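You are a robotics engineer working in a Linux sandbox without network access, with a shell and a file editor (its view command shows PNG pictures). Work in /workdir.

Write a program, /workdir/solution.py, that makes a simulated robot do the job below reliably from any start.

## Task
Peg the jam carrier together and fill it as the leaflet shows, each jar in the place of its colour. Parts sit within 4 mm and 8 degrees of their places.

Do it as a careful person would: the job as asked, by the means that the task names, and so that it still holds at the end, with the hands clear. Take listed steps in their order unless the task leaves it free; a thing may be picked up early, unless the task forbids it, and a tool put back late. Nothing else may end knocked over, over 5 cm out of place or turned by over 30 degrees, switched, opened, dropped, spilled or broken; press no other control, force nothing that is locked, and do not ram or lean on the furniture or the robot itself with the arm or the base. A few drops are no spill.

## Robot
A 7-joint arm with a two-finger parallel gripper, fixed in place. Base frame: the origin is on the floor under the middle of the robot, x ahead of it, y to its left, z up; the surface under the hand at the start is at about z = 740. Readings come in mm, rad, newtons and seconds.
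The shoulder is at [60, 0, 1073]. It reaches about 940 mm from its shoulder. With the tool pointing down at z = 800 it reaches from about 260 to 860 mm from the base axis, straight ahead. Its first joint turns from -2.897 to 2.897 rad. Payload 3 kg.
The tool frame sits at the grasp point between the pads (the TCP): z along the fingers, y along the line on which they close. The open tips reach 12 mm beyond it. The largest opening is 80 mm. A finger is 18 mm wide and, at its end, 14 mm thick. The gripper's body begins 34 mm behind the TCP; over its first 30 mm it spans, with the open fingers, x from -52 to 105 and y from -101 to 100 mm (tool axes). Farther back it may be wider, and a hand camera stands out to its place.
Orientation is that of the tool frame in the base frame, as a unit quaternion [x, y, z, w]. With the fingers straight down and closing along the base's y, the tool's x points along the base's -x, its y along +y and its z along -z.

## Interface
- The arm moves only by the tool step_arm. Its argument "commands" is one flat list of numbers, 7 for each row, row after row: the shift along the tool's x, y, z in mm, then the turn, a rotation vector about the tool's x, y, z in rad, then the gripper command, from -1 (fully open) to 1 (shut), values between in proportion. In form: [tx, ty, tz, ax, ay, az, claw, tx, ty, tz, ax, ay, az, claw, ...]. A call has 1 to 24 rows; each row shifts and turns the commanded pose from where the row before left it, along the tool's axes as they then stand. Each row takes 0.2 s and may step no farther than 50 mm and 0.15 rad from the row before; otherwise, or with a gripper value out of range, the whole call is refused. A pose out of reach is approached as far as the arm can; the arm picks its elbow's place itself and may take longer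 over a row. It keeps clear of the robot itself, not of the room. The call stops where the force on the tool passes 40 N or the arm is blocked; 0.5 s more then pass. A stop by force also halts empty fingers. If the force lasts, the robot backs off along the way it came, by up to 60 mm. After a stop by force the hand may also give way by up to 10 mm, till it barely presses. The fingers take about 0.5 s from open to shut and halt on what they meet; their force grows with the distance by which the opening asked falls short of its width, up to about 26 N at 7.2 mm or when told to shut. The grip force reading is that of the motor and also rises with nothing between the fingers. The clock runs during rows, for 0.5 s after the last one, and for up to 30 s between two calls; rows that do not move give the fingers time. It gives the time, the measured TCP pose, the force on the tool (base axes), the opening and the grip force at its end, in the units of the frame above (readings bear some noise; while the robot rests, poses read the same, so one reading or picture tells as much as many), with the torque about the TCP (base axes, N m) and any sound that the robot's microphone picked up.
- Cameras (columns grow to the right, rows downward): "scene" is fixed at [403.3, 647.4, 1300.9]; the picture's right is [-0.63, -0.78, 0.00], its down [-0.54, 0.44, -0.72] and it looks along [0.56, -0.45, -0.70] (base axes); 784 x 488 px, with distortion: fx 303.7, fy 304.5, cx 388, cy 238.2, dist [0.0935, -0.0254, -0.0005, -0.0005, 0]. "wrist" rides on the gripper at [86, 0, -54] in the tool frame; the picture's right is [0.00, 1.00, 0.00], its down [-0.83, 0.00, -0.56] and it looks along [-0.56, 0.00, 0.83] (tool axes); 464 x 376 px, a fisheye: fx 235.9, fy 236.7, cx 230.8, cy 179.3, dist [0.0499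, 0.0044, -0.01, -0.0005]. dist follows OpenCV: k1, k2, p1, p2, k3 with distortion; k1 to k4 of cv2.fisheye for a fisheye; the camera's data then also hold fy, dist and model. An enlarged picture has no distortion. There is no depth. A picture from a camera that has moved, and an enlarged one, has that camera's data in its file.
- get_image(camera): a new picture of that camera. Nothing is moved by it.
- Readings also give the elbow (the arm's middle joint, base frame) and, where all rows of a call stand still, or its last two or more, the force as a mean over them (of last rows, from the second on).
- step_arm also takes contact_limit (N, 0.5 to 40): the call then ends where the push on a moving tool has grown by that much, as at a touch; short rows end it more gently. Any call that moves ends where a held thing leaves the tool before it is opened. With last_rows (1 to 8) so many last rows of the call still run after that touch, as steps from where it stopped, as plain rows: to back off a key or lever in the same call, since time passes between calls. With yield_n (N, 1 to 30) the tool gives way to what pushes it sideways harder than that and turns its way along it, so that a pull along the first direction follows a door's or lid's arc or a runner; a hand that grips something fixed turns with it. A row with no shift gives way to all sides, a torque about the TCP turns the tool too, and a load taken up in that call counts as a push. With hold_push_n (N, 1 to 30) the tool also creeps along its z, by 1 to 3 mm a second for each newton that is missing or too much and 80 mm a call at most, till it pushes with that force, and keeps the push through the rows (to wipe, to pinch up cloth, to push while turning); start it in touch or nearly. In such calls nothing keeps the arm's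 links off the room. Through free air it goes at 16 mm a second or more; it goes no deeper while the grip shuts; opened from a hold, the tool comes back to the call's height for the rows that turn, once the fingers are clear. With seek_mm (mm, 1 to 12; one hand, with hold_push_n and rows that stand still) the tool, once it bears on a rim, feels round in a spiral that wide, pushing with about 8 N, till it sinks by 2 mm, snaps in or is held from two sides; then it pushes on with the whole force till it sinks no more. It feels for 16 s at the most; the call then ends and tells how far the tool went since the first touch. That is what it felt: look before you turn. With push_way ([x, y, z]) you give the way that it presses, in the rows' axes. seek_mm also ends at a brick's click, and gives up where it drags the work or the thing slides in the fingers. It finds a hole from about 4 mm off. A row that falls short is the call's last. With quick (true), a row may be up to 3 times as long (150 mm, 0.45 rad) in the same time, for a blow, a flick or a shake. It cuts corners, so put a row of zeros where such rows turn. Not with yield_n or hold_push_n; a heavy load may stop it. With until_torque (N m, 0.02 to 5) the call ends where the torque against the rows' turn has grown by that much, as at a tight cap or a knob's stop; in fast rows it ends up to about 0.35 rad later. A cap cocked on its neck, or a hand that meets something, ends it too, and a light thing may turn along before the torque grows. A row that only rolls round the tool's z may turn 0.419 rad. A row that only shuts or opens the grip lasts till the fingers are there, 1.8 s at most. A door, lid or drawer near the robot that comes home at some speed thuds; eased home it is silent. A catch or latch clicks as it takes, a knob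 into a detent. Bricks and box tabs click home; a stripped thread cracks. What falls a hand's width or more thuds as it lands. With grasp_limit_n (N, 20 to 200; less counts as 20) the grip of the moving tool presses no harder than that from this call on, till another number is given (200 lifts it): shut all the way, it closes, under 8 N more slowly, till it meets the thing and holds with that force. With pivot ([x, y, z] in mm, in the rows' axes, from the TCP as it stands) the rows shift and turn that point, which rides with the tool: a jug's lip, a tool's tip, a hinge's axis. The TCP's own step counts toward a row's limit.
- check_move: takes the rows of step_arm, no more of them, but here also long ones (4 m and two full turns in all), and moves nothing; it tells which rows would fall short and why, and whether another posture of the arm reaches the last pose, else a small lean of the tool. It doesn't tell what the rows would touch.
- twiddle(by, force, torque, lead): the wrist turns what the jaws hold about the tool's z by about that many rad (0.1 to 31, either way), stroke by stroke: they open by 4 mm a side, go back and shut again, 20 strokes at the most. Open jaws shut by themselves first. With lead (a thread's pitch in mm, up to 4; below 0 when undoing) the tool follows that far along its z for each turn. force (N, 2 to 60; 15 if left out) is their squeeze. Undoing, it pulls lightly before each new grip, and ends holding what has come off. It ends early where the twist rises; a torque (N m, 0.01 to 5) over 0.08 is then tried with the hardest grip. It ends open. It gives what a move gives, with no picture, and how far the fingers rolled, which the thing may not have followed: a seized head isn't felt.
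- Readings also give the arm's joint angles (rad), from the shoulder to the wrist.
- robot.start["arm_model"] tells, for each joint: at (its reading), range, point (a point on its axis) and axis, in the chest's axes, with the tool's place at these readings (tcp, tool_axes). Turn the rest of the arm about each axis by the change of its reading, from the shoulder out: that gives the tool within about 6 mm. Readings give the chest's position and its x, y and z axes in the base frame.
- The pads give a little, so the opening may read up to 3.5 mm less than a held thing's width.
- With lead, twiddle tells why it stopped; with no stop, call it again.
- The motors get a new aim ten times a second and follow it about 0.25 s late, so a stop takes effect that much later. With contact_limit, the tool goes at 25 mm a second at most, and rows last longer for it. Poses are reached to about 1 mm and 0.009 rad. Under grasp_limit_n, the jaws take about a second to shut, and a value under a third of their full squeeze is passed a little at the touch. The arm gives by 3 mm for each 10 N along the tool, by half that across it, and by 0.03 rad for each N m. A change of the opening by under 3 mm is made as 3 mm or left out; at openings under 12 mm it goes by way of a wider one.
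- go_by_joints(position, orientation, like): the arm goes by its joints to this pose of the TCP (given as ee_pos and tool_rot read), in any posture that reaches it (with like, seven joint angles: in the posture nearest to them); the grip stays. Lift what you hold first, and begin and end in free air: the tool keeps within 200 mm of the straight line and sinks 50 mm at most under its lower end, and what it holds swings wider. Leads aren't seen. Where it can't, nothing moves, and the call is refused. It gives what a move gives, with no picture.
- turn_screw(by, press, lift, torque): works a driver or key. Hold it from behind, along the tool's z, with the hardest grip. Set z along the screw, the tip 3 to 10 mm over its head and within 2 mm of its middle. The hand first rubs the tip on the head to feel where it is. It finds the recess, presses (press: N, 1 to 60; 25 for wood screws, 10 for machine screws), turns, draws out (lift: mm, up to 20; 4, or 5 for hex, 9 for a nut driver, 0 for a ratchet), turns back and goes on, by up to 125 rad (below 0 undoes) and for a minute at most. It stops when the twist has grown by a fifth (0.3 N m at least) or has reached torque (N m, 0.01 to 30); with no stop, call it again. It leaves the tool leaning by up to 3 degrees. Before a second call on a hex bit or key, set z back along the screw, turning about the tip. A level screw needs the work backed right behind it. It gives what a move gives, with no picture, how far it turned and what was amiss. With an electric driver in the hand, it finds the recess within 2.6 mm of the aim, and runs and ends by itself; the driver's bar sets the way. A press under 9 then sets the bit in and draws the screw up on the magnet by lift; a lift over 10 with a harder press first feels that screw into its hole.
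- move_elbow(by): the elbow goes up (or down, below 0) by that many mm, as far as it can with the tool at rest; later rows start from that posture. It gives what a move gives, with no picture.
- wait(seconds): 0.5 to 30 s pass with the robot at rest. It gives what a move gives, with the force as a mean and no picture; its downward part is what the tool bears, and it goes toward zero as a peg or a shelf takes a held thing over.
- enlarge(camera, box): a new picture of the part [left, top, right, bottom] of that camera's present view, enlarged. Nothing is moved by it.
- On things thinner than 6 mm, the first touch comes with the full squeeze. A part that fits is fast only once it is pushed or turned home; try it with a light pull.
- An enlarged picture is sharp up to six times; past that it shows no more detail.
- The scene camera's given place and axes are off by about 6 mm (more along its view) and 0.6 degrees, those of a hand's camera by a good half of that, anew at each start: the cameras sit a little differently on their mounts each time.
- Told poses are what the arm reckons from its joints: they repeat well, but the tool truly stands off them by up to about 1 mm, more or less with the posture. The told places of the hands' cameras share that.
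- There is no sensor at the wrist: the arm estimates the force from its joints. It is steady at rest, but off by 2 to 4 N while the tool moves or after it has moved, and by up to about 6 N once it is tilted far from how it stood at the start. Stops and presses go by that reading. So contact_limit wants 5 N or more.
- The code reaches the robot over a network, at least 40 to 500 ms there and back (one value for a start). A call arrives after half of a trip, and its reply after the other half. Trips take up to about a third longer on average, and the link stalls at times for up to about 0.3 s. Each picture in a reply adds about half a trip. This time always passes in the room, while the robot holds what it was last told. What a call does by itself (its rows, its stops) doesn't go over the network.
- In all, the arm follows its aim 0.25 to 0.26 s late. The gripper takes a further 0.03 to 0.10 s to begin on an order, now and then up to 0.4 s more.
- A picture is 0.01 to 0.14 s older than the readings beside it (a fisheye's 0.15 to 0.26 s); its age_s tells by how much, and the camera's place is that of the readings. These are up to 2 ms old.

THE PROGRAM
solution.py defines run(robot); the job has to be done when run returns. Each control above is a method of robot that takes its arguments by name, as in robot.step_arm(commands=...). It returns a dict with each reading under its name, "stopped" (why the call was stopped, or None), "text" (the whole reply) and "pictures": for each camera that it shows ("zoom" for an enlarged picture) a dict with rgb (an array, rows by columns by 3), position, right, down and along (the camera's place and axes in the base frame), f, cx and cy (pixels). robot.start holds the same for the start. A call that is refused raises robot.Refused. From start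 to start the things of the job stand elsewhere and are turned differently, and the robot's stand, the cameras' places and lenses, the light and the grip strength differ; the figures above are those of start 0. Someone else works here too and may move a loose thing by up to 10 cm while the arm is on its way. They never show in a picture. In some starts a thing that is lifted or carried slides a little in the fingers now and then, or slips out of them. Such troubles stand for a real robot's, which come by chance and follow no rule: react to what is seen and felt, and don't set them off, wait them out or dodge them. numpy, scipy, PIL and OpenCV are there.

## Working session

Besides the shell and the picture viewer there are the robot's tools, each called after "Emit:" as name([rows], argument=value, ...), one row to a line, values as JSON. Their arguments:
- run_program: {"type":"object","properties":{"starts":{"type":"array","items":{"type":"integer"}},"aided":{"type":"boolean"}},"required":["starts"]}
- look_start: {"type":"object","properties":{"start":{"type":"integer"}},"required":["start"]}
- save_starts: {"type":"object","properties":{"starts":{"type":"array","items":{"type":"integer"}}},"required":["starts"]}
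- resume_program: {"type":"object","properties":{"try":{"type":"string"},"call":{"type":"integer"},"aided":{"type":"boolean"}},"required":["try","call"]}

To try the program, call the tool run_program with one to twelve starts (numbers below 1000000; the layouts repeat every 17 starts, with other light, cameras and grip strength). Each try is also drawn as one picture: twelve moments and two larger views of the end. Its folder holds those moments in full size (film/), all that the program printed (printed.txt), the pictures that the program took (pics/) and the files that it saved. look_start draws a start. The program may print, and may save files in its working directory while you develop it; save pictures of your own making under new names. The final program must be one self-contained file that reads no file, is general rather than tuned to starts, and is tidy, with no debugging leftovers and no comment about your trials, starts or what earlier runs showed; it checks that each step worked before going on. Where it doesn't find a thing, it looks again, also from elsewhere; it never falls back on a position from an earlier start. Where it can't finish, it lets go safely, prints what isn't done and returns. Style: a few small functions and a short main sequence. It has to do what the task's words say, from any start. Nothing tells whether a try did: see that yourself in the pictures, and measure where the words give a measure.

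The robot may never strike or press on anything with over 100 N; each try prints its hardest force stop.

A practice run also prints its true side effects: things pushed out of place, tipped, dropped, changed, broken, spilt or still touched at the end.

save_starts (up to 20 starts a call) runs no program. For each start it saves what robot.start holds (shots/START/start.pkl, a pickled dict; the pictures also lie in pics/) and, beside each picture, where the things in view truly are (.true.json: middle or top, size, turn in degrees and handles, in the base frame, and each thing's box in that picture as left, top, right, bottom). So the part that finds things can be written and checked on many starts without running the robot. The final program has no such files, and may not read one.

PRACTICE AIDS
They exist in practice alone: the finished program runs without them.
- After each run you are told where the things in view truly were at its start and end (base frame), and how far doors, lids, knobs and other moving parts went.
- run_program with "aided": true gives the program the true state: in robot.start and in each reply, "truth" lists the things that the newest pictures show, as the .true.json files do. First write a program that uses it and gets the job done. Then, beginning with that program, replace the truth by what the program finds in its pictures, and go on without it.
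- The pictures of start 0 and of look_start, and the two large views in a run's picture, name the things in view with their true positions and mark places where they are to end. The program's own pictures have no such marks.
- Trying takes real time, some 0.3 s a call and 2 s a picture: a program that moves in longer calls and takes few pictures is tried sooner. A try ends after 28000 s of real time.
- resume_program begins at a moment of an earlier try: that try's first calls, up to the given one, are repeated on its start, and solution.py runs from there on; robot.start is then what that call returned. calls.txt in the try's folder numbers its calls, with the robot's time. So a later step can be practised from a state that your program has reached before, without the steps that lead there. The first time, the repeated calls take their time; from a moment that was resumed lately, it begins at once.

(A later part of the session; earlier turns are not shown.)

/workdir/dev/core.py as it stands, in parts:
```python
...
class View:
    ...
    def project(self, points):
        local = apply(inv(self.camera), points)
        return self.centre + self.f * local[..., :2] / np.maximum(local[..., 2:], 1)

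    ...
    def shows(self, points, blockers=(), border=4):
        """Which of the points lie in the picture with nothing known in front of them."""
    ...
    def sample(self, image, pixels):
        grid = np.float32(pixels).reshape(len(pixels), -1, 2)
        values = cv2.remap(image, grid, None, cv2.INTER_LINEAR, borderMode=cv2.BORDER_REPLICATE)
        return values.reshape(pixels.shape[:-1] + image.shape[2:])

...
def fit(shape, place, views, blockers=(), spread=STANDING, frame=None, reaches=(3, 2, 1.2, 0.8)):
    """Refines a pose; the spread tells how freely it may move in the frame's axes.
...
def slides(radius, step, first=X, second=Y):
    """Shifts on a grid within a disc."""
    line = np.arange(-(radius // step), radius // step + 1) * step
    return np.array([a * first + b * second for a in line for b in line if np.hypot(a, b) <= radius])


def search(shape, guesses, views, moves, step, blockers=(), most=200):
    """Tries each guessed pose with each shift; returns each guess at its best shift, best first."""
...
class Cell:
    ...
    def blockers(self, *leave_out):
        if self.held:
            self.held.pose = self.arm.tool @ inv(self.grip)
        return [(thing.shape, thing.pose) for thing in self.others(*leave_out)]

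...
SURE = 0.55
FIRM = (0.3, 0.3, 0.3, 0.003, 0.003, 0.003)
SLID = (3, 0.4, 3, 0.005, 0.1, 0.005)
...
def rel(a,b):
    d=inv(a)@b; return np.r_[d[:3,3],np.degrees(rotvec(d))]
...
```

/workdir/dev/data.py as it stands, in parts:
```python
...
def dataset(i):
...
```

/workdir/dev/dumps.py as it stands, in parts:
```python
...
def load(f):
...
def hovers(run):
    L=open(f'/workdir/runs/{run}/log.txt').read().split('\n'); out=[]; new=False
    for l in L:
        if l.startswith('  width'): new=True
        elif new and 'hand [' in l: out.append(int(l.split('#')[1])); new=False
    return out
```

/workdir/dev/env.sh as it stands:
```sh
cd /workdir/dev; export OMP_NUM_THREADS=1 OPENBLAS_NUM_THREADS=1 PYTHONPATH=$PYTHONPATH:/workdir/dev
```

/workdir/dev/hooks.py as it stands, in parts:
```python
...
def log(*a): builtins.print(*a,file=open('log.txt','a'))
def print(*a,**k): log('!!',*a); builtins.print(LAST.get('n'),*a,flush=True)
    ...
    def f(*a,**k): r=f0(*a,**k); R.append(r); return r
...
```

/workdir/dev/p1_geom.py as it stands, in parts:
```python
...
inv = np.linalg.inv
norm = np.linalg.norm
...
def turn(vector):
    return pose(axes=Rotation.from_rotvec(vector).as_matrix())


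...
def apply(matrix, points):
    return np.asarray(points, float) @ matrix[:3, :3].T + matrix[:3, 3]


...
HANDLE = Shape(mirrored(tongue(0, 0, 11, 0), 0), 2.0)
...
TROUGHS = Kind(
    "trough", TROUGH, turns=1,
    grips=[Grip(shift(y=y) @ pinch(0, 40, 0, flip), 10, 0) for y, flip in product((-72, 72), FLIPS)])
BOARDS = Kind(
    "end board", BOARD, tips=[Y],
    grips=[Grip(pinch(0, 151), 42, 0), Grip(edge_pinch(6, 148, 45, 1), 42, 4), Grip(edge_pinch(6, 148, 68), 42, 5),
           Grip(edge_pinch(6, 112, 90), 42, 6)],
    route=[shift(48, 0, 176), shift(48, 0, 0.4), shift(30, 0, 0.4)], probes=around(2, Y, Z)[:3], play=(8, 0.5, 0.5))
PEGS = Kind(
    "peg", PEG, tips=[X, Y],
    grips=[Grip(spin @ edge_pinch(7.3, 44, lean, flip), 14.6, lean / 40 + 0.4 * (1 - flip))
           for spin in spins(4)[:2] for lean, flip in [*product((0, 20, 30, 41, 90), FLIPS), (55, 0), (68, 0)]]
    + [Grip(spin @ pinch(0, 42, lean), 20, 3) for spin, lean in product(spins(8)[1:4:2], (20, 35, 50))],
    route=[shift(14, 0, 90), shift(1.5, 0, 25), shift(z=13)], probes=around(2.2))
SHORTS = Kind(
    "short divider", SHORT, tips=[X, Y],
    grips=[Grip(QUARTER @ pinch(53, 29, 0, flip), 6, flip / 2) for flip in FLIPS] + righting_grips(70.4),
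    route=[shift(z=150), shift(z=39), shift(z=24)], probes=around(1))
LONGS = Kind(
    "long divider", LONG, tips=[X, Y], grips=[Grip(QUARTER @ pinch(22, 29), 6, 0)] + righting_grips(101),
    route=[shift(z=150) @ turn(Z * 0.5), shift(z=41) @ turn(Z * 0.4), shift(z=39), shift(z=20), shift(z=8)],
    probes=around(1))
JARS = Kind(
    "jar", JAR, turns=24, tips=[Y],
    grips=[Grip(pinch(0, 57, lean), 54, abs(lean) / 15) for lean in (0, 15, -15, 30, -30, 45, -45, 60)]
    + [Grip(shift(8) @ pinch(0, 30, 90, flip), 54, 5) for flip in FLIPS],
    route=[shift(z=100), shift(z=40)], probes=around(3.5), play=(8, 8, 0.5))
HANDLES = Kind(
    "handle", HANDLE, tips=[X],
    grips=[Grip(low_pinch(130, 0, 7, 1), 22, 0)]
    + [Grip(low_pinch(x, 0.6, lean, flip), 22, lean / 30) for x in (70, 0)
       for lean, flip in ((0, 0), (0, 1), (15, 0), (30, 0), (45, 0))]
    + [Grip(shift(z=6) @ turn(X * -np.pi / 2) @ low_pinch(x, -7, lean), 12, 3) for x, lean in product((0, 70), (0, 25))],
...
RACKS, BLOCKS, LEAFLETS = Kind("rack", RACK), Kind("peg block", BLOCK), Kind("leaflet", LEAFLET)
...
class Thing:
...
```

```bash
cd /workdir; cut -c1-200 runs/023_start15/log.txt | head -50; cat dev/dbg.py dev/m.py
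```

```text
RESUME /workdir/runs/021_start15/state16.pkl
== STEP 16 handle call 573 real 1059 clock 910
  look handle  [-0.1 0.7 -0.0 0.0 -0.0 0.0] 0.97 #0
PICK handle  grip 0 cost 0.7 at [480.6 52.0] call 577
  hover 0.99 [-0.9 0.0 0.0] #1 
  width 21.6
   hand [-0.1 -0.3 -0.1 -0.0 0.1 -0.3] 0.94 car [1.1 0.2 0.2] 0.84 at [271.3 -0.9 45.1 -0.0 -0.3 -0.0] F [-0.1 -0.6 -1.8] #2
       TRUE car [-0.9 -0.6 -0.2] t0 end[-109.0 0.3 81.0] y0 t0 end[108.3 0.3 81.0] y0 t0
   hand [-0.2 -0.3 -0.1 -0.0 0.2 -0.4] 0.97 car [-1.1 -0.4 0.1] 0.84 at [266.2 0.0 0.5 0.1 0.1 -0.1] F [-0.7 0.3 -1.3] #3
       TRUE car [0.1 -0.1 -0.3] t0 end[-109.0 0.5 81.0] y0 t0 end[108.3 0.1 81.0] y0 t0
  tip [0.3 0.3] board [0.0 0.3] 0.99 1.00 F [-0.7 0.3 -1.3] #4
       TRUE car [0.1 -0.1 -0.3] t0 end[-109.0 0.5 81.0] y0 t0 end[108.3 0.1 81.0] y0 t0
   hand [-0.1 -0.4 0.1 -0.0 0.3 -0.3] 0.98 car [-0.6 0.3 -0.1] 0.89 at [248.7 0.2 0.4 0.1 0.0 -0.0] F [-1.4 -0.6 0.3] #5
       TRUE car [0.8 -0.5 -0.2] t0 end[-109.0 0.3 81.0] y0 t0 end[108.3 0.4 81.0] y0 t0
   hand [-0.1 -0.5 0.0 -0.0 0.3 -0.3] 0.96 car [-0.1 -0.4 -0.2] 0.87 at [140.1 1.2 0.5 -0.3 -0.0 0.3] F [-1.1 0.2 -0.8] #6
       TRUE car [0.8 -0.1 -0.0] t0 end[-109.0 -0.0 81.0] y0 t0 end[107.6 -0.0 81.0] y0 t1 han[140.2 0.2 138.0] y0 t0
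   hand [-0.2 -0.6 -0.1 -0.0 0.3 -0.3] 0.98 car [0.6 0.2 -0.0] 0.84 at [139.5 1.0 0.0 0.1 -0.0 -0.1] F [-1.3 -0.8 -0.2] #7
       TRUE car [0.2 -0.3 0.0] t0 end[-109.0 -0.1 81.0] y0 t0 end[109.0 0.1 81.0] y0 t0 han[140.2 0.3 138.0] y0 t0
   hand [-0.1 -0.5 -0.1 -0.0 0.3 -0.3] 0.95 car [-0.3 -0.1 -0.2] 0.87 at [50.0 -0.6 -0.0 0.1 0.0 0.1] F [0.1 0.0 -0.6] #8
       TRUE car [0.5 -0.2 0.2] t0 end[-109.0 -0.4 81.0] y0 t0 end[108.4 -0.3 81.0] y0 t0 han[50.3 -0.7 138.0] y0 t0
  tip None board [-0.0 0.0] 0.00 0.97 F [0.1 -0.1 -0.6] #9
       TRUE car [0.5 -0.2 0.2] t0 end[-109.0 -0.4 81.0] y0 t0 end[108.4 -0.3 81.0] y0 t0 han[50.3 -0.7 138.0] y0 t0
   hand [-0.2 -0.5 -0.2 -0.0 0.3 -0.2] 0.97 car [-0.1 -0.0 0.1] 0.85 at [19.1 -0.3 -0.0 0.1 0.0 -0.0] F [-0.8 0.5 1.2] #10
       TRUE car [0.6 -0.2 0.1] t0 end[-109.0 -0.3 81.0] y0 t0 end[109.1 -1.1 81.0] y0 t0 han[19.2 -1.1 138.0] y0 t0
   hand [-0.2 -0.5 -0.2 -0.0 0.4 -0.2] 0.99 car [0.2 -0.2 0.0] 0.87 at [-0.1 -0.2 0.0 0.1 -0.0 -0.1] F [-0.2 -0.1 -0.2] #11
       TRUE car [0.4 0.0 0.1] t0 end[-109.0 -0.2 81.0] y0 t0 end[109.1 -1.2 81.0] y0 t0 han[0.7 -0.7 138.0] y0 t0
    car [0.2 -0.0 -0.1] 0.85 at  F [-2.5 1.1 -0.9] #12
       TRUE car [0.2 0.1 0.1] t0 end[-109.0 -0.3 81.0] y0 t0 end[109.1 -1.1 81.0] y0 t0 han[0.7 -0.7 137.0] y0 t0
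  seated [0.2 -0.3 0.0] 0.98 #13
== STEP 17 peg call 623 real 1201 clock 993
  look peg  [-0.3 1.1 0.0 -0.0 -0.0 6.4] 0.85 #14
PICK peg  grip 1 cost 1.3 at [222.7 666.2] call 627
  hover 0.99 [-0.7 0.0 -1.3] #15 
  width 15.0
   hand [0.0 -0.4 0.0 0.0 -0.0 -0.0] 0.82 car [0.2 0.4 -0.1] 0.81 at [13.8 0.4 90.4 0.3 -0.0 0.2] F [-2.1 1.9 0.8] #16
       TRUE car [-0.0 -0.3 0.2] t0 end[-109.0 -0.4 81.0] y0 t0 end[109.1 -1.0 81.0] y0 t0 han[0.7 -0.7 137.0] y0 t0 peg[136.7 -0.1 240.0] y0 t0
   hand [-0.0 -0.4 -0.1 0.0 -0.0 -0.0] 0.78 car [-0.2 -0.4 0.0] 0.84 at [1.3 0.5 24.6 -0.2 0.2 -0.3] F [-2.5 1.6 0.2] #17
       TRUE car [0.2 0.2 0.2] t0 end[-109.0 -0.4 81.0] y0 t0 end[109.1 -1.0 81.0] y0 t0 han[0.7 -0.7 137.0] y0 t0 peg[124.7 -0.2 174.0] y0 t0
   hand [-0.1 -0.5 -0.2 0.0 -0.0 -0.0] 0.83 car [0.1 0.1 0.1] 0.85 at [-0.0 -0.8 12.7 -0.4 -0.2 0.0] F [-2.8 1.1 1.1] #18
       TRUE car [0.1 0.1 0.1] t0 end[-109.0 -0.2 81.0] y0 t0 end[109.1 -1.2 81.0] y0 t0 han[0.1 -1.4 137.0] y0 t0 peg[122.6 -1.2 162.0] y0 t0
   hand [-0.1 -0.4 -0.3 0.0 -0.0 -0.0] 0.82 car [-0.2 -0.0 -0.0] 0.83 at [0.3 -0.2 0.3 0.3 0.0 0.1] F [-0.7 0.2 0.2] #19
       TRUE car [0.3 0.1 0.1] t0 end[-109.0 -0.2 81.0] y0 t0 end[109.1 -1.2 81.0] y0 t0 han[0.1 -1.4 137.0] y0 t0 peg[122.6 -1.2 150.0] y0 t0
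    car [0.4 -0.1 -0.0] 0.83 at  F [-0.3 0.2 -1.0] #20
       TRUE car [-0.1 0.2 0.1] t0 end[-109.0 -0.3 81.0] y0 t0 end[109.1 -1.1 81.0] y0 t0 han[0.1 -1.4 137.0] y0 t0 peg[122.6 -1.1 149.0] y0 t0
  seated [0.0 -0.2 0.3] 0.96 #21
== STEP 18 peg call 656 real 1291 clock 1054
  look peg  [-0.6 0.9 0.0 0.0 -0.0 -3.1] 0.94 #22
PICK peg  grip 1 cost 1.2 at [238.4 718.5] call 659
  hover 1.00 [-0.1 0.4 -1.2] #23 
  width 15.0


# ---- DEV ONLY
import pickle, time, os, sys, traceback
np.set_printoptions(precision=1, suppress=True, linewidth=200)
_n=[0]
def draw(view, items, tag=''):
    im=cv2.resize(view.rgb,None,fx=1.5,fy=1.5,interpolation=cv2.INTER_CUBIC)
    for (shape,place),col in zip(items,[(0,255,0),(0,255,255),(255,0,255)]*9):
        for q in view.outline(shape,place,[i for i in items if i[1] is not place],1500)[1]:
            cv2.circle(im,(int((q[0]*1.5+.25)*4),int((q[1]*1.5+.25)*4)),3,col,-1,cv2.LINE_AA,2)
    cv2.putText(im,f'{_n[0]} {tag}',(4,18),0,.6,(255,255,255),2)
    cv2.imwrite(f'dbg_{_n[0]:03d}.jpg',im[...,::-1]); _n[0]+=1
    return _n[0]-1
def rel(a,b):
    d=inv(a)@b; return np.r_[d[:3,3],np.degrees(rotvec(d))]
def truth_things(start):
    out=[]
    for t in start['truth']:
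        n=t['name']; x,y,_=t['centre']; P=shift(x,y,t['foot_top_z'][0])@turn(Z*rad(t['yaw']))
        if n=='long divider': P=P@turn(Z*-np.pi/2); out.append(Thing(RACKS,shift(z=-5)@P@shift(x=-82)))
        out.append(Thing({'carrier trough':TROUGHS,'end board':BOARDS,'short divider':SHORTS,'long divider':LONGS,'handle bar':HANDLES,'peg':PEGS}.get(n,JARS),P))
    return out
class Fake:
    def __init__(s,i): s.start=pickle.load(open(f'/workdir/shots/{i}/start.pkl','rb'))
import cv2,numpy as np,sys
run=sys.argv[1]; ns=sys.argv[2:]; cols=min(3,len(ns)) if len(ns)!=4 else 2; s=480 if len(ns)>2 else 690
ims=[cv2.resize(cv2.imread(f'/workdir/runs/{run}/dbg_{int(n):03d}.jpg'),(s,s),interpolation=cv2.INTER_AREA) for n in ns]
while len(ims)%cols: ims.append(ims[0]*0)
cv2.imwrite('/tmp/a.jpg',np.vstack([np.hstack(ims[i:i+cols]) for i in range(0,len(ims),cols)]))
```

```bash
. /workdir/dev/env.sh; python3 m.py 022_start3 6 13 45 12 42 44; cp /tmp/a.jpg /tmp/b.jpg; python3 m.py 022_start3 73 75 76 77 85 86
```

```text
(no output)
```

View /tmp/b.jpg

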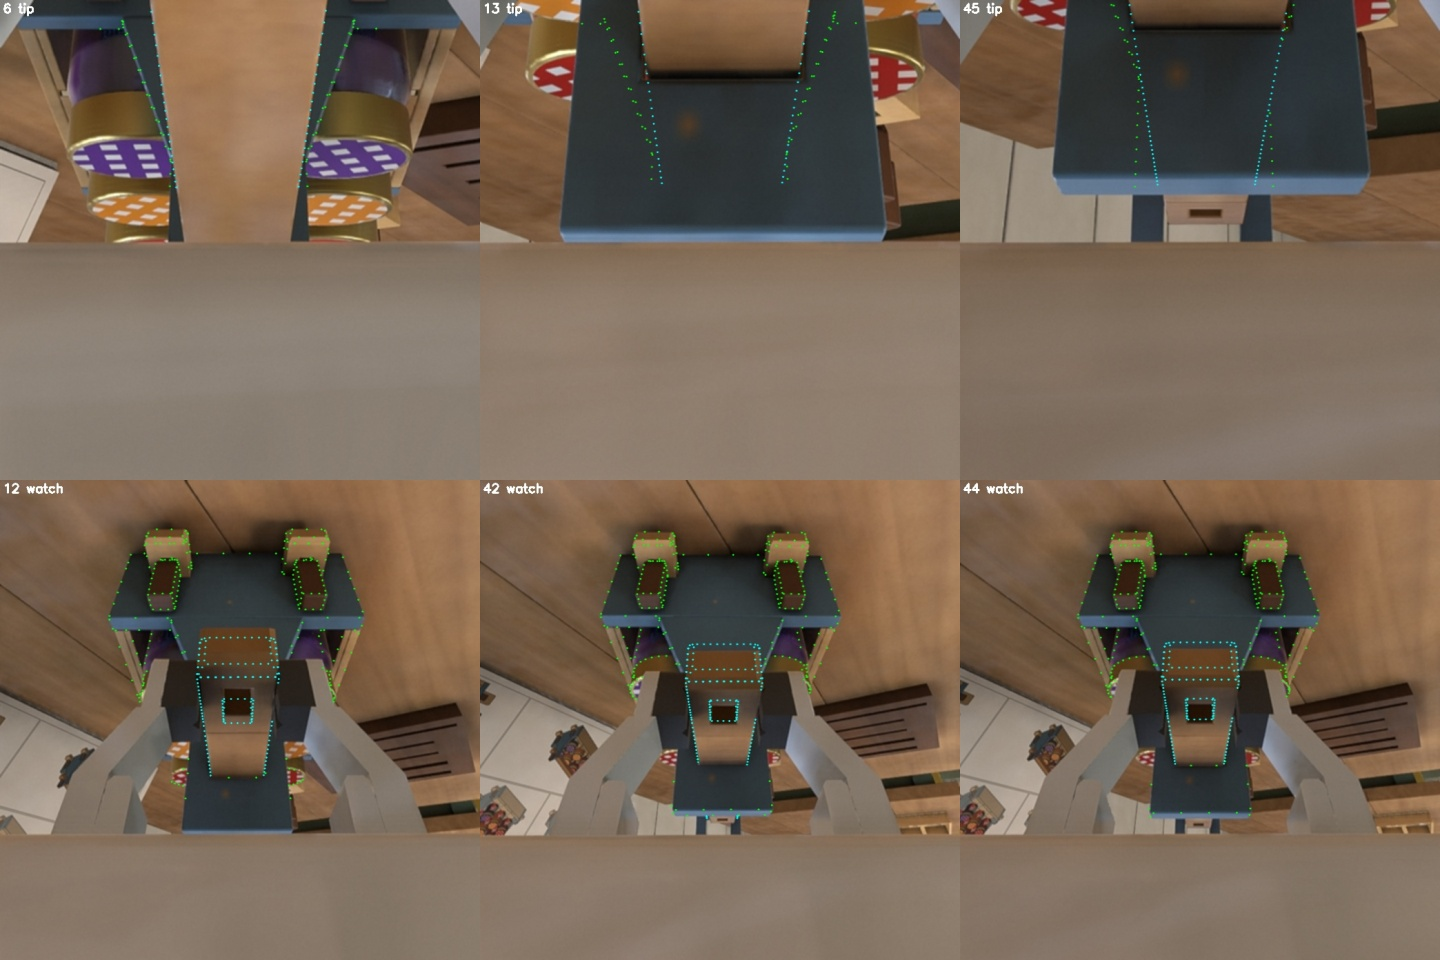

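View /tmp/a.jpg

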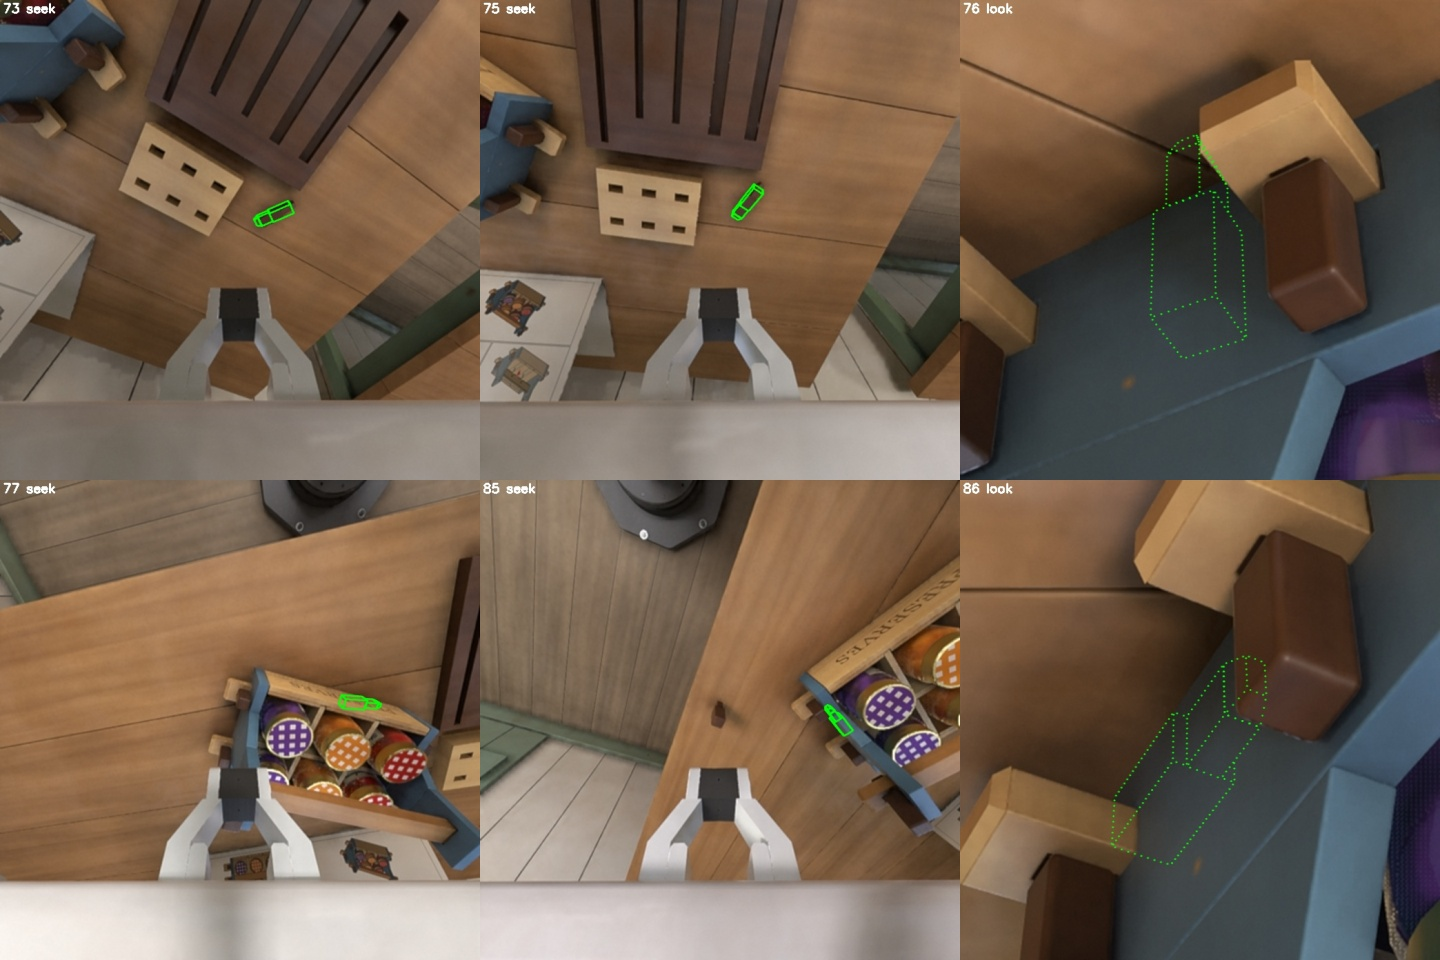

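```bash
. /workdir/dev/env.sh; python3 m.py 022_start3 80 81; cat dumps.py pv.py; ls ../runs/022_start3/pics | tail -3; grep -h "hand \[" ../runs/021_start*/log.txt | awk '{print}' | wc -l
```

```text
import core,glob,re
from core import *
K={k.name:k for k in (TROUGHS,BOARDS,JARS,HANDLES,RACKS,BLOCKS,LEAFLETS,SHORTS,LONGS,PEGS)}
_shapes={}
def load(f):
    d=pickle.load(open(f,'rb')); v=View.__new__(View); v.__dict__.update(d['view']); v.tones=np.sqrt(v.rgb.astype(np.float32)*255); v.hand=[(PALM,v.tool)]+hand_parts(v.tool,d['width'])[1:]
    T=[]
    for n,p,c,l in d['things']:
        t=Thing(K[n],p); t.colour,t.lost=c,l; T.append(t)
    key=(f.split('/')[-2],len(d['seated']))
    if key not in _shapes: _shapes[key]=joined([(TROUGH,pose())]+[(K[n].shape,s) for n,s in d['seated']])
    T[0].shape=_shapes[key]
    held=T[d['held']] if d['held'] is not None else None
    return SimpleNamespace(view=v,things=T,held=held,grip=d['grip'],pinch=d['pinch'],truth=d['truth'],width=d['width'],
        blockers=lambda *o:[(t.shape,t.pose) for t in T if t not in o and not t.lost])
def true_offset(d):
    if not d.truth: return None
    mid=apply(d.view.tool@inv(d.pinch),d.held.shape.middle)
    t=min(d.truth,key=lambda t:norm(t['centre']-mid)); e=(t['centre']-mid)@d.view.tool[:3,:3]
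    nom=np.degrees(np.arccos(np.clip((d.view.tool@inv(d.pinch))[2,2],-1,1)))
    return (e,t['tilt'],nom) if norm(e)<40 else None
def hovers(run):
    L=open(f'/workdir/runs/{run}/log.txt').read().split('\n'); out=[]; new=False
    for l in L:
        if l.startswith('  width'): new=True
        elif new and 'hand [' in l: out.append(int(l.split('#')[1])); new=False
    return out
import core,json,glob
from core import *
K={k.name:k for k in (TROUGHS,BOARDS,JARS,HANDLES,RACKS,BLOCKS,LEAFLETS,SHORTS,LONGS,PEGS)}
def state(run,n):
    d=pickle.load(open(f'/workdir/runs/{run}/state{n}.pkl','rb')); T=[]
    for nm,p,c,l in d['things']:
        t=Thing(K[nm],p); t.colour,t.lost=c,l; T.append(t)
    T[0].shape=joined([(TROUGH,pose())]+[(K[n].shape,s) for n,s in d['seated']]); d['T']=T
    return d
def pic(run,n,d,width=0):
    f=f'/workdir/runs/{run}/pics/{n:03d}_zoom'; p=json.load(open(f+'.json')); p['rgb']=cv2.imread(f+'.png')[...,::-1].copy()
    tool=told_pose(p)@inv(d['arm']['camera'])
    return View(p,tool,width,SimpleNamespace(pose=d['arm']['mount']))
995_zoom.png
999_zoom.json
999_zoom.png
503
```

View /tmp/a.jpg

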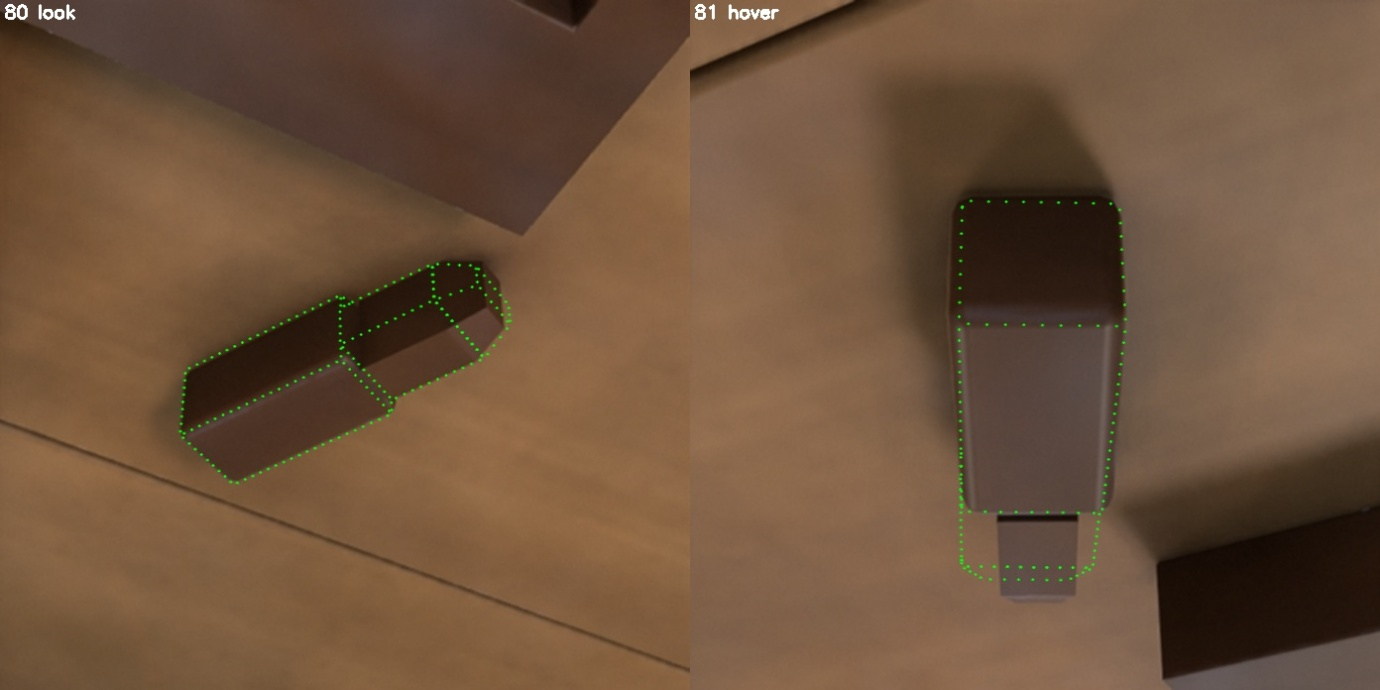

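```bash
cd /workdir/runs; for r in 020_start0 020_start2 020_start3 020_start7 021_start0 021_start2 021_start3 021_start7 021_start12 021_start15 022_start3 023_start15; do echo "== $r picks $(grep -c ^PICK $r/log.txt)"; grep -E "^PICK|left the tool|slipped|REFIND|  found" $r/log.txt | grep -v "^  stop" | awk '/^PICK/{p=$2" "$3} !/^PICK/{print "   [" p "] " substr($0,1,90)}'; done; head -5 022_start3/calls.txt | cut -c1-200; grep -n "left the tool" 02*/calls.txt | cut -c1-250 | head
```

```text
== 020_start0 picks 11
   [long divider] !! the arm stopped: stopped in row 1: the held thing left the tool; the commanded pose is 
   [long divider] REFIND long divider
   [long divider]   found [686.3 -664.4 740.0 0.0 0.0 -157.8]
== 020_start2 picks 13
   [short divider] !! the arm stopped: stopped in row 3: the held thing left the tool; the commanded pose is 
   [short divider] REFIND short divider
   [short divider]   found [537.1 -460.9 740.0 -0.0 0.0 -173.4]
   [short divider] REFIND short divider
   [short divider]   found [-128.9 710.8 740.0 0.0 0.0 -149.2]
   [short divider] REFIND short divider
   [short divider] REFIND short divider
   [short divider] REFIND short divider
   [short divider]   found [422.5 274.1 740.0 0.0 -0.0 46.0]
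   [short divider] REFIND short divider
   [short divider]   found [499.1 -407.2 740.0 0.0 -0.0 11.2]
   [short divider] REFIND short divider
   [short divider]   found [422.3 273.9 740.0 0.0 0.0 46.2]
   [short divider] REFIND short divider
   [short divider]   found [501.3 -417.6 740.0 0.0 -0.0 11.2]
   [short divider] REFIND short divider
   [short divider] REFIND short divider
   [short divider] REFIND short divider
   [short divider]   found [423.1 273.4 740.0 0.0 0.0 45.9]
   [short divider] REFIND short divider
   [short divider]   found [501.3 -418.2 740.0 0.0 0.0 11.5]
   [short divider] REFIND short divider
== 020_start3 picks 30
   [jar purple] REFIND jar
   [jar purple]   found [196.3 536.0 740.0 0.0 -0.0 9.0]
   [handle grip] REFIND trough
   [handle grip]   found [471.8 463.3 740.0 0.0 -0.0 151.2]
   [handle grip] REFIND trough
   [handle grip]   found [471.6 463.2 740.0 0.0 -0.0 151.2]
   [handle grip] REFIND trough
   [handle grip]   found [471.7 463.3 740.0 0.0 -0.0 151.2]
   [handle grip] REFIND trough
   [handle grip]   found [471.6 463.2 740.0 0.0 -0.0 151.2]
   [handle grip] REFIND trough
   [handle grip]   found [471.6 463.2 740.0 0.0 -0.0 151.2]
   [handle grip] REFIND trough
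   [handle grip]   found [471.6 463.3 740.0 0.0 -0.0 151.2]
== 020_start7 picks 11
   [jar purple] REFIND jar
   [jar purple]   found [416.1 234.2 740.0 0.0 -0.0 128.2]
== 021_start0 picks 20
   [peg grip] REFIND peg
   [peg grip]   found [619.0 -12.4 740.0 -0.0 -0.0 -10.7]
   [jar orange] !! the arm stopped: the held thing left the tool; the commanded pose is now the measured o
   [jar orange] REFIND jar
   [jar orange] REFIND jar
   [jar orange] REFIND jar
   [jar orange] REFIND jar
   [jar orange] REFIND jar
   [jar orange] REFIND jar
== 021_start2 picks 8
   [jar purple] REFIND peg
   [jar purple]   found [429.3 410.0 747.0 85.5 33.3 33.3]
   [jar purple] REFIND peg
   [jar purple]   found [548.0 369.3 755.2 107.3 38.9 -115.2]
== 021_start3 picks 19
   [handle grip] REFIND peg
   [handle grip] REFIND peg
   [handle grip]   found [-120.5 772.8 747.0 12.4 121.1 121.1]
   [handle grip] REFIND peg
   [handle grip]   found [-102.8 717.6 755.9 75.7 -83.1 -79.0]
   [handle grip] REFIND peg
   [handle grip] REFIND peg
   [handle grip] REFIND peg
   [handle grip] REFIND peg
   [handle grip] REFIND peg
== 021_start7 picks 19
== 021_start12 picks 19
   [jar red] !! the arm stopped: stopped in row 3: the held thing left the tool; the commanded pose is 
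   [jar red] REFIND jar
   [jar red]   found [448.1 108.6 740.0 -0.0 -0.0 -0.9]
   [handle grip] !! the arm stopped: stopped in row 1: the held thing left the tool; the commanded pose is 
   [handle grip] REFIND handle
   [handle grip]   found [232.9 274.0 740.0 0.0 0.0 -54.2]
   [handle grip] !! the arm stopped: stopped in row 3: the held thing left the tool; the commanded pose is 
   [handle grip] REFIND handle
   [handle grip] REFIND handle
   [handle grip] REFIND handle
   [handle grip] REFIND handle
   [handle grip] REFIND handle
== 021_start15 picks 18
== 022_start3 picks 6
   [peg grip] !! the arm stopped: the held thing left the tool; the commanded pose is now the measured o
   [peg grip] REFIND peg
   [peg grip] REFIND peg
   [peg grip] REFIND peg
   [peg grip]   found [406.5 498.5 740.0 -0.0 0.0 151.6]
   [peg grip] REFIND peg
   [peg grip]   found [211.9 536.1 747.2 12.7 89.3 -12.7]
   [peg grip] REFIND peg
   [peg grip]   found [-87.7 608.9 747.0 26.7 112.4 112.4]
   [peg grip] !! the arm stopped: stopped in row 5: the held thing left the tool; the commanded pose is 
   [peg grip] REFIND peg
   [peg grip]   found [395.2 507.8 747.2 -48.5 80.2 48.5]
   [peg grip] REFIND peg
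   [peg grip]   found [446.5 362.0 740.0 -0.0 -0.0 -5.8]
== 023_start15 picks 3
1 1.6 s go_by_joints
2 2.6 s wait
3 2.7 s enlarge
4 4.9 s go_by_joints
5 6.0 s wait
```

```bash
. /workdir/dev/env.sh
cat > t24.py <<'E'
from dumps import *
import sys
for run in sys.argv[1:]:
    L=open(f'/workdir/runs/{run}/log.txt').read().split('\n'); H=set(hovers(run)); n=0
    for l in L:
        if 'hand [' not in l or ' car ' not in l: continue
        k=int(l.split('#')[1])
        if k in H: continue
        try: d=load(f'/workdir/runs/{run}/v{k:03d}.pkl')
        except FileNotFoundError: continue
        part,tool=d.held,d.view.tool; place=tool@inv(d.grip); bl=d.blockers(part); n+=1
        step=2.5/norm(part.shape.corners-d.grip[:3,3],axis=1).max()
        guesses=[tool@turn(Y*a)@inv(d.grip) for a in np.arange(-(0.1//step),0.1//step+1)*step]
        stay=fit(part.shape,place,[d.view],bl,FIRM,tool)
        jump=max((fit(part.shape,g,[d.view],bl,SLID,tool) for g in search(part.shape,guesses,[d.view],slides(5.3,1.3,tool[:3,0],tool[:3,2]),1.3,bl)[:2]),key=lambda f:f[1])
        if jump[1]>max(stay[1]+.1,SURE): print(run[4:],k,part.kind.name,'%.2f %.2f'%(stay[1],jump[1]),rel(inv(jump[0])@tool,d.pinch),'from',rel(d.grip,d.pinch)[[0,2,4]])
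    print(run,n,flush=True)
E
(python3 t24.py 021_start0 021_start2 021_start3 023_start15 > /tmp/o1 &  python3 t24.py 021_start7 021_start12 021_start15 022_start3 > /tmp/o2; wait); cat /tmp/o1 /tmp/o2 | awk '{k=$1$3; c[k]++; if(c[k]<=7) print}'
```

```text
021_start0 46
start2 17 end board 0.74 0.92 [-1.2  1.   0.1 -0.3 -0.7  0.1] from [-0.1 -0.   0. ]
start2 18 end board 0.77 0.95 [-0.9  1.2  0.5 -0.2 -0.9  0.1] from [-0.3 -0.2 -0. ]
021_start2 33
start3 26 peg 0.80 0.92 [ 2.7  0.1 -2.5 -0.   7.5  0. ] from [-0.  0. -0.]
start3 27 peg 0.78 0.92 [ 0.9  0.1 -1.6 -0.   0.6 -0. ] from [-0.  0. -0.]
start3 28 peg 0.78 0.93 [-0.1  0.1 -0.9 -0.  -0.1  0. ] from [-0.   0.1 -0. ]
start3 93 jar 0.80 0.90 [-3.9 -0.3  1.4 -0.   4.6  0. ] from [ 0.1  0.2 -0. ]
start3 94 jar 0.79 0.89 [-1.  -0.1  2.7  0.  -6.2 -0. ] from [ 0.2  0.2 -0. ]
start3 107 jar 0.68 0.81 [-0.6  0.4 -0.5 -0.  -1.7  0. ] from [-0.1 -0.2  0. ]
start3 108 jar 0.70 0.83 [-0.3  0.3 -0.3  0.  -1.5  0. ] from [-0.2 -0.4  0. ]
start3 133 handle 0.49 0.90 [ 3.   0.1  1.9 -0.  -1.3  0.1] from [ 0.1  0.  -0.1]
start3 134 handle 0.53 0.85 [ 2.9 -0.1  1.9  0.  -0.6  0.1] from [ 0.1  0.  -0.1]
start3 135 handle 0.50 0.91 [ 2.4 -0.   2.1  0.  -2.3  0.2] from [ 0.1  0.  -0.1]
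start3 136 handle 0.45 0.93 [ 3.3  0.1  1.6 -0.  -2.9  0.1] from [ 0.1  0.  -0.1]
start3 137 handle 0.39 0.83 [ 2.7  0.1  1.6  0.  -3.2  0.1] from [ 0.1  0.  -0.1]
start3 138 handle 0.30 0.83 [ 3.5  0.   1.4  0.1 -3.4  0.3] from [ 0.1  0.  -0.1]
start3 139 handle 0.35 0.79 [ 2.5 -0.2  1.7  0.  -2.9  0.2] from [ 0.1  0.  -0.1]
021_start3 107
start15 17 peg 0.78 0.95 [ 0.5 -0.3 -2.8  0.   5.6 -0. ] from [ 0.  0. -0.]
start15 19 peg 0.82 0.95 [ 0.8 -0.4 -2.7  0.   4.4 -0. ] from [-0.1 -0.2 -0. ]
start15 27 peg 0.84 0.97 [ 0.3  0.3 -2.3 -0.   4.9  0. ] from [-0.  -0.1 -0. ]
023_start15 13
start7 93 jar 0.85 0.96 [ 2.3 -0.1 -1.7 -0.   0.7  0. ] from [ 0.3  0.5 -0.1]
start7 121 jar 0.83 0.97 [ 1.7  0.4 -1.   0.   2.3  0. ] from [ 0.1  0.3 -0. ]
start7 133 handle 0.73 0.84 [-0.2  0.7  0.1  0.1 -0.4  0.3] from [-0.5 -1.   0.6]
start7 135 handle 0.71 0.87 [ 0.8  0.6 -1.1  0.1 -0.7  0.4] from [-0.  -0.7  0.2]
start7 141 handle 0.74 0.88 [ 0.8  0.8 -0.9  0.1 -2.5  0.2] from [ 0.5 -0.9 -1.7]
start7 143 handle 0.72 0.85 [ 1.6  1.  -1.3  0.  -1.9  0.1] from [ 0.8 -0.3 -2.6]
start7 153 peg 0.73 0.86 [-0.3  0.6 -1.2 -0.   7.8 -0. ] from [-0.1 -0.2 -0. ]
start7 159 peg 0.64 0.95 [ 5.   0.2 -0.9 -0.   7.2  0.1] from [1.4 1.1 5.8]
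start7 160 peg 0.65 0.93 [ 5.3  0.2  0.2 -0.   7.   0.1] from [1.3 1.  5.8]
start7 161 peg 0.73 0.98 [3.7 0.3 1.5 0.  6.7 0. ] from [1.2 0.9 5.8]
start7 162 peg 0.70 0.80 [1.6 0.3 0.4 0.  3.3 0. ] from [1.3 1.  5.8]
start7 164 peg 0.69 0.85 [1.5 0.2 0.2 0.  3.4 0. ] from [1.2 0.9 5.8]
start7 165 peg 0.84 0.97 [ 5.7  0.3 -1.1  0.   7.7  0. ] from [1.2 0.8 5.8]
021_start7 88
start12 33 peg 0.87 0.98 [ 1.7  0.4 -1.9 -0.1  1.1  0. ] from [0.  0.1 0. ]
start12 41 peg 0.65 0.91 [-2.6  0.2  0.9 -0.   1.9 -0. ] from [-0.3 -0.4 -0. ]
start12 49 peg 0.47 0.83 [-3.2  0.5  1.4 -0.1  3.7  0. ] from [-0.1 -0.1  0. ]
021_start12 49
start15 22 peg 0.60 0.85 [-3.6  0.2  1.9 -0.   6.   0. ] from [-0.1 -0.4  0.1]
start15 31 peg 0.57 0.86 [-2.9  0.4  2.1 -0.   7.1  0. ] from [ 0.2  0.2 -0. ]
start15 40 peg 0.57 0.86 [-3.7 -0.5  1.6  0.1  7.2 -0. ] from [-0.2 -0.3 -0. ]
start15 48 peg 0.57 0.73 [-0.9 -0.5  0.9  0.1  6.7 -0. ] from [0.1 0.1 0. ]
021_start15 77
022_start3 52
```

```bash
. /workdir/dev/env.sh; cat > t24.py <<'E'
from dumps import *
import sys
for run in sys.argv[1:]:
    L=open(f'/workdir/runs/{run}/log.txt').read().split('\n'); grip=None
    for i,l in enumerate(L):
        if 'hand [' not in l or ' car ' not in l: continue
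        k=int(l.split('#')[1])
        d=load(f'/workdir/runs/{run}/v{k:03d}.pkl')
        if d.held.kind is not HANDLES: continue
        part,tool=d.held,d.view.tool; grip=d.grip if grip is None else grip; place=tool@inv(grip); bl=d.blockers(part); t=time.time()
        step=2.5/norm(part.shape.corners-grip[:3,3],axis=1).max()
        guesses=[tool@turn(Y*a)@inv(grip) for a in np.arange(-0.35,0.35,step)]
        stay=fit(part.shape,place,[d.view],bl,FIRM,tool)
        jump=max((fit(part.shape,g,[d.view],bl,SLID,tool) for g in search(part.shape,guesses,[d.view],slides(22,1.3,tool[:3,0],tool[:3,2]),1.3,bl)[:2]),key=lambda f:f[1])
        best=jump if jump[1]>max(stay[1]+.17,SURE) else stay; grip=inv(best[0])@tool
        C=d.things[0].pose; q=apply(inv(C)@best[0],HANDLE.middle); tr=re.findall(r'han(\[.*?\] y-?\d t\d)',L[i+1])
        print(k,'%.2f %.2f'%(stay[1],jump[1]),'J' if best is jump else ' ',rel(grip,d.pinch)[[0,2,4]],'jump',rel(inv(jump[0])@tool,d.pinch)[[0,2,4]],q,'%.1f'%np.degrees(np.arcsin(best[0][2,0])),*tr)
E
python3 t24.py 022_start3 | awk 'NR<=30 || NR%3==0'
```

```text
2 0.93 0.94   [-0.  -0.1 -0. ] jump [-0.3 -0.  -0.3] [271.8   0.3 183.3] -0.1
3 0.96 0.96   [ 0.1  0.1 -0. ] jump [ 0.9 -0.3  0.1] [264.7  -0.9 138.6] -0.1
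4 0.95 0.95   [ 0.  -0.1 -0. ] jump [ 0.6 -0.7  0.1] [264.9   0.3 138.5] -0.1
5 0.95 0.95   [ 0.1 -0.1 -0. ] jump [ 1.2 -0.8  0.3] [264.9   0.3 137.2] 0.3
8 0.95 0.95   [ 0.2 -0.  -0. ] jump [ 1.5 -0.8  0.4] [248.2  -0.1 139.4] 0.3
9 0.69 0.92 J [ 3.   1.7 -1.1] jump [ 3.   1.7 -1.1] [143.1   1.2 136.8] -0.6 [143.6 0.9 137.0] y0 t1
10 0.93 0.93   [ 2.9  1.7 -1. ] jump [ 3.5  1.3 -0.1] [142.4  -1.1 139.1] -1.4 [141.8 -0.8 138.0] y0 t1
11 0.95 0.95   [ 3.   1.9 -1. ] jump [ 3.3  1.9 -0.3] [142.3   0.2 138.6] -0.9 [141.3 0.7 137.0] y0 t1
12 0.87 0.87   [ 2.8  1.7 -1. ] jump [ 2.5  1.7 -1.1] [ 51.9   0.8 138.4] -0.9 [51.4 0.9 139.0] y0 t2
14 0.87 0.87   [ 2.9  1.8 -1. ] jump [ 3.3  1.5 -1.4] [ 24.1   0.  138.7] -0.9 [28.2 -0.1 140.0] y0 t2
15 0.86 0.87   [ 2.8  1.6 -1. ] jump [ 2.   2.  -1.8] [ 48.3   0.8 138. ] -0.9 [48.3 0.3 140.0] y0 t2
16 0.88 0.88   [ 2.8  1.7 -1. ] jump [ 3.7  1.1 -1.1] [ 51.    0.2 138. ] -0.9 [50.5 0.5 139.0] y0 t2
18 0.90 0.90   [ 2.8  1.6 -1. ] jump [ 3.   1.3 -1. ] [ 22.9  -0.  138.7] -0.9 [28.6 1.2 140.0] y0 t2
19 0.89 0.88   [ 2.8  1.6 -1. ] jump [ 3.4  1.2 -1.2] [ 50.1   0.9 138.1] -0.9 [49.6 -0.1 140.0] y0 t2
21 0.88 0.88   [ 2.8  1.6 -1. ] jump [ 3.4  1.  -1.2] [ 23.9   0.9 138.6] -0.8 [28.6 1.3 140.0] y0 t2
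22 0.87 0.87   [ 3.   1.8 -1. ] jump [ 2.7  2.2 -1.7] [ 48.9   0.9 137.9] -0.9 [50.1 1.4 140.0] y0 t2
23 0.85 0.85   [ 3.1  1.9 -1.1] jump [ 2.7  2.3 -1.7] [ 51.4   0.1 137.8] -0.9 [51.4 1.1 140.0] y0 t2
25 0.87 0.87   [ 3.   1.9 -1.1] jump [ 3.5  1.5 -1.2] [ 23.7  -0.1 138.6] -0.9 [29.1 0.3 140.0] y0 t2
26 0.86 0.87   [ 3.   1.8 -1.1] jump [ 2.6  2.  -1.8] [ 48.4   0.8 138.2] -0.9 [49.2 0.9 140.0] y0 t2
27 0.83 0.84   [ 3.   1.9 -1.1] jump [ 1.8  2.8 -2. ] [ 51.7   0.5 138.4] -0.9 [51.4 1.2 140.0] y0 t2
28 0.90 0.90   [ 3.   1.8 -1.1] jump [ 3.   1.7 -1.5] [ 51.7   0.5 139. ] -1.3 [51.8 2.4 141.0] y0 t2
29 0.92 0.92   [ 2.8  1.7 -1. ] jump [ 2.6  1.8 -0.4] [142.5   0.8 139.3] -1.3 [142.7 1.0 138.0] y0 t1
30 0.92 0.93   [ 2.9  1.9 -1. ] jump [ 3.7  1.4 -0.2] [141.6  -0.7 138.5] -1.1 [140.9 -0.9 137.0] y0 t1
31 0.92 0.92   [ 2.8  1.8 -0.9] jump [ 2.4  2.1 -0.4] [142.6  -0.3 139.2] -1.3 [142.2 -1.0 138.0] y0 t1
32 0.92 0.93   [ 2.7  1.7 -0.9] jump [2.4 2.  0.2] [266.4   1.1 138.7] -1.4
33 0.93 0.93   [ 2.7  1.8 -0.9] jump [3.3 1.5 0.4] [267.2   0.5 139.3] -1.3
34 0.86 0.96   [ 2.5  1.6 -0.9] jump [2.1 2.1 3.3] [274.1  -0.7 184.6] -1.3
35 0.85 0.96   [ 2.3  1.4 -0.8] jump [2.6 1.8 3.4] [273.2   0.6 184.8] -1.3
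36 0.78 0.95   [ 2.2  1.3 -0.8] jump [2.2 2.3 3.3] [265.3  -0.1 147.6] -4.1
39 0.84 0.95   [ 2.1  1.1 -0.8] jump [2.1 1.7 3.4] [248.1  -1.1 148.3] -4.1
42 0.55 0.93 J [1.3 0.6 5.6] jump [1.3 0.6 5.6] [ 48.6  -1.1 135.9] 2.1 [49.2 -1.6 135.0] y0 t2
46 0.77 0.87   [1.4 0.5 5.6] jump [ 2.5 -0.6  4.6] [ 22.7  -0.4 133.6] 2.3 [29.5 -0.5 136.0] y0 t1
50 0.78 0.90   [1.5 0.5 5.5] jump [1.8 0.1 4.4] [ 21.8  -0.4 133.7] 2.3 [31.3 -1.8 136.0] y0 t1
54 0.80 0.88   [1.5 0.4 5.4] jump [ 2.1 -0.4  4.1] [ 21.7  -1.  133.6] 2.1 [30.4 -2.3 137.0] y0 t1
58 0.72 0.87   [1.7 0.5 5.4] jump [2.1 0.  3.6] [ 19.   -1.1 133.1] 2.0 [18.8 -1.5 138.0] y0 t0
```

```bash
. /workdir/dev/env.sh; cat t13.py data.py | head -70
```

```text
import core
from data import *
def go(i):
    d=dataset(i); T=truth_things(d); cell=Cell(Fake(i)); K={k.name:k for k in (TROUGHS,BOARDS,JARS,HANDLES,RACKS,BLOCKS,LEAFLETS,SHORTS,LONGS)}
    cell.arm.mount.pose=d['mount'].pose; V=d['survey']; t0=time.time()
    for v in V+d["cal"]: v.mount=cell.arm.mount
    core.sweep=lambda c:(setattr(c,'sweeps',c.sweeps+1),V if c.sweeps==1 else [])[1]; core.calibrate_camera=lambda c:(setattr(c.carrier,"pose",calibrate(c.arm.mount,TROUGH,c.carrier.pose,d["cal"])),[setattr(v,"mount",c.arm.mount) for v in d["cal"]],d["cal"])[2]
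    survey(cell)
    err=lambda t:min([norm((t.pose-u.pose)[:2,3]) for u in T if u.kind is t.kind]+[999])
    print(i,[f'{t.kind.name[:3]}{t.colour[:1]}{err(t):.0f}' if not t.lost else 'LOST' for t in cell.things if t.kind not in (BLOCKS,LEAFLETS)],len(cell.all(BLOCKS)),round(time.time()-t0))
    pickle.dump(([(t.kind.name,t.pose,t.colour,t.lost) for t in cell.things],cell.outline),open(f'/workdir/dev/surv{i}.pkl','wb'))
for i in map(int,sys.argv[1:]):
    try: go(i)
    except Trouble as t: print(i,t)
from core import *
import json,glob
from util import mont
def dataset(i):
    f=sorted(glob.glob(f'/workdir/runs/01[56]_start{i}/data.pkl'))[-1]; d=pickle.load(open(f,'rb'))
    mount=SimpleNamespace(pose=d['mount'])
    for k in ('survey','cal','pegs'): d[k]=[View(p,p['tool'],80,mount) for p in d[k]]
    tr={}
    for cam in ('scene','wrist'):
        for t in json.load(open(f'/workdir/shots/{i}/pics/000_{cam}.true.json'))['things']: tr[(t['name'],tuple(t['centre']))]=t
    for t in d.get('truth',[]): tr[(t['name'],tuple(t['centre']))]=t
    d['truth']=list(tr.values()); d['mount']=mount
    return d
```

```bash
. /workdir/dev/env.sh; cat > t25.py <<'E'
from data import *
K={k.name:k for k in (TROUGHS,BOARDS,JARS,HANDLES,RACKS,BLOCKS,LEAFLETS,SHORTS,LONGS,PEGS)}
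for i in range(17):
    d=dataset(i); T=[]
    for n,p,c,l in pickle.load(open(f'surv{i}.pkl','rb'))[0]:
        t=Thing(K[n],p); t.colour,t.lost=c,l; T.append(t)
    R={'orange':[],'red':[],'purple':[]}
    for jar in T:
        if jar.kind is not JARS: continue
        pts=apply(jar.pose,slides(18,2)+66*Z)
        for v in d['survey']:
            ok=v.shows(pts,[(t.shape,t.pose) for t in T if t is not jar and not t.lost])
            if ok.mean()<.6: continue
            px=np.float32(v.sample(v.rgb,v.project(pts[ok]))); px=px[px.min(1)<=np.median(px.min(1))]
            r,g,b=px.mean(0); R[jar.colour].append(np.degrees(np.arctan2(3**.5*(g-b),2*r-g-b)))
    print(i,*['%s %.0f..%.0f'%(k[0],min(x),max(x)) for k,x in R.items()])
E
python3 t25.py
```

```text
0 o 28..30 r 3..4 p -72..-69
1 o 27..28 r 7..10 p -58..-38
2 o 27..28 r 4..7 p -82..-78
3 o 26..28 r 1..2 p -92..-82
4 o 28..29 r 3..6 p -79..-74
5 o 31..32 r 2..2 p -96..-88
6 o 28..30 r 4..6 p -76..-68
7 o 26..28 r 6..7 p -72..-66
8 o 26..28 r 4..5 p -67..-54
9 o 27..28 r 4..6 p -67..-64
10 o 27..28 r 3..4 p -75..-73
11 o 27..29 r 3..5 p -70..-66
12 o 26..27 r 4..5 p -70..-67
13 o 24..26 r 4..6 p -67..-52
14 o 28..29 r 1..3 p -82..-78
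15 o 33..33 r 4..6 p -86..-82
16 o 28..29 r 4..6 p -71..-62
```

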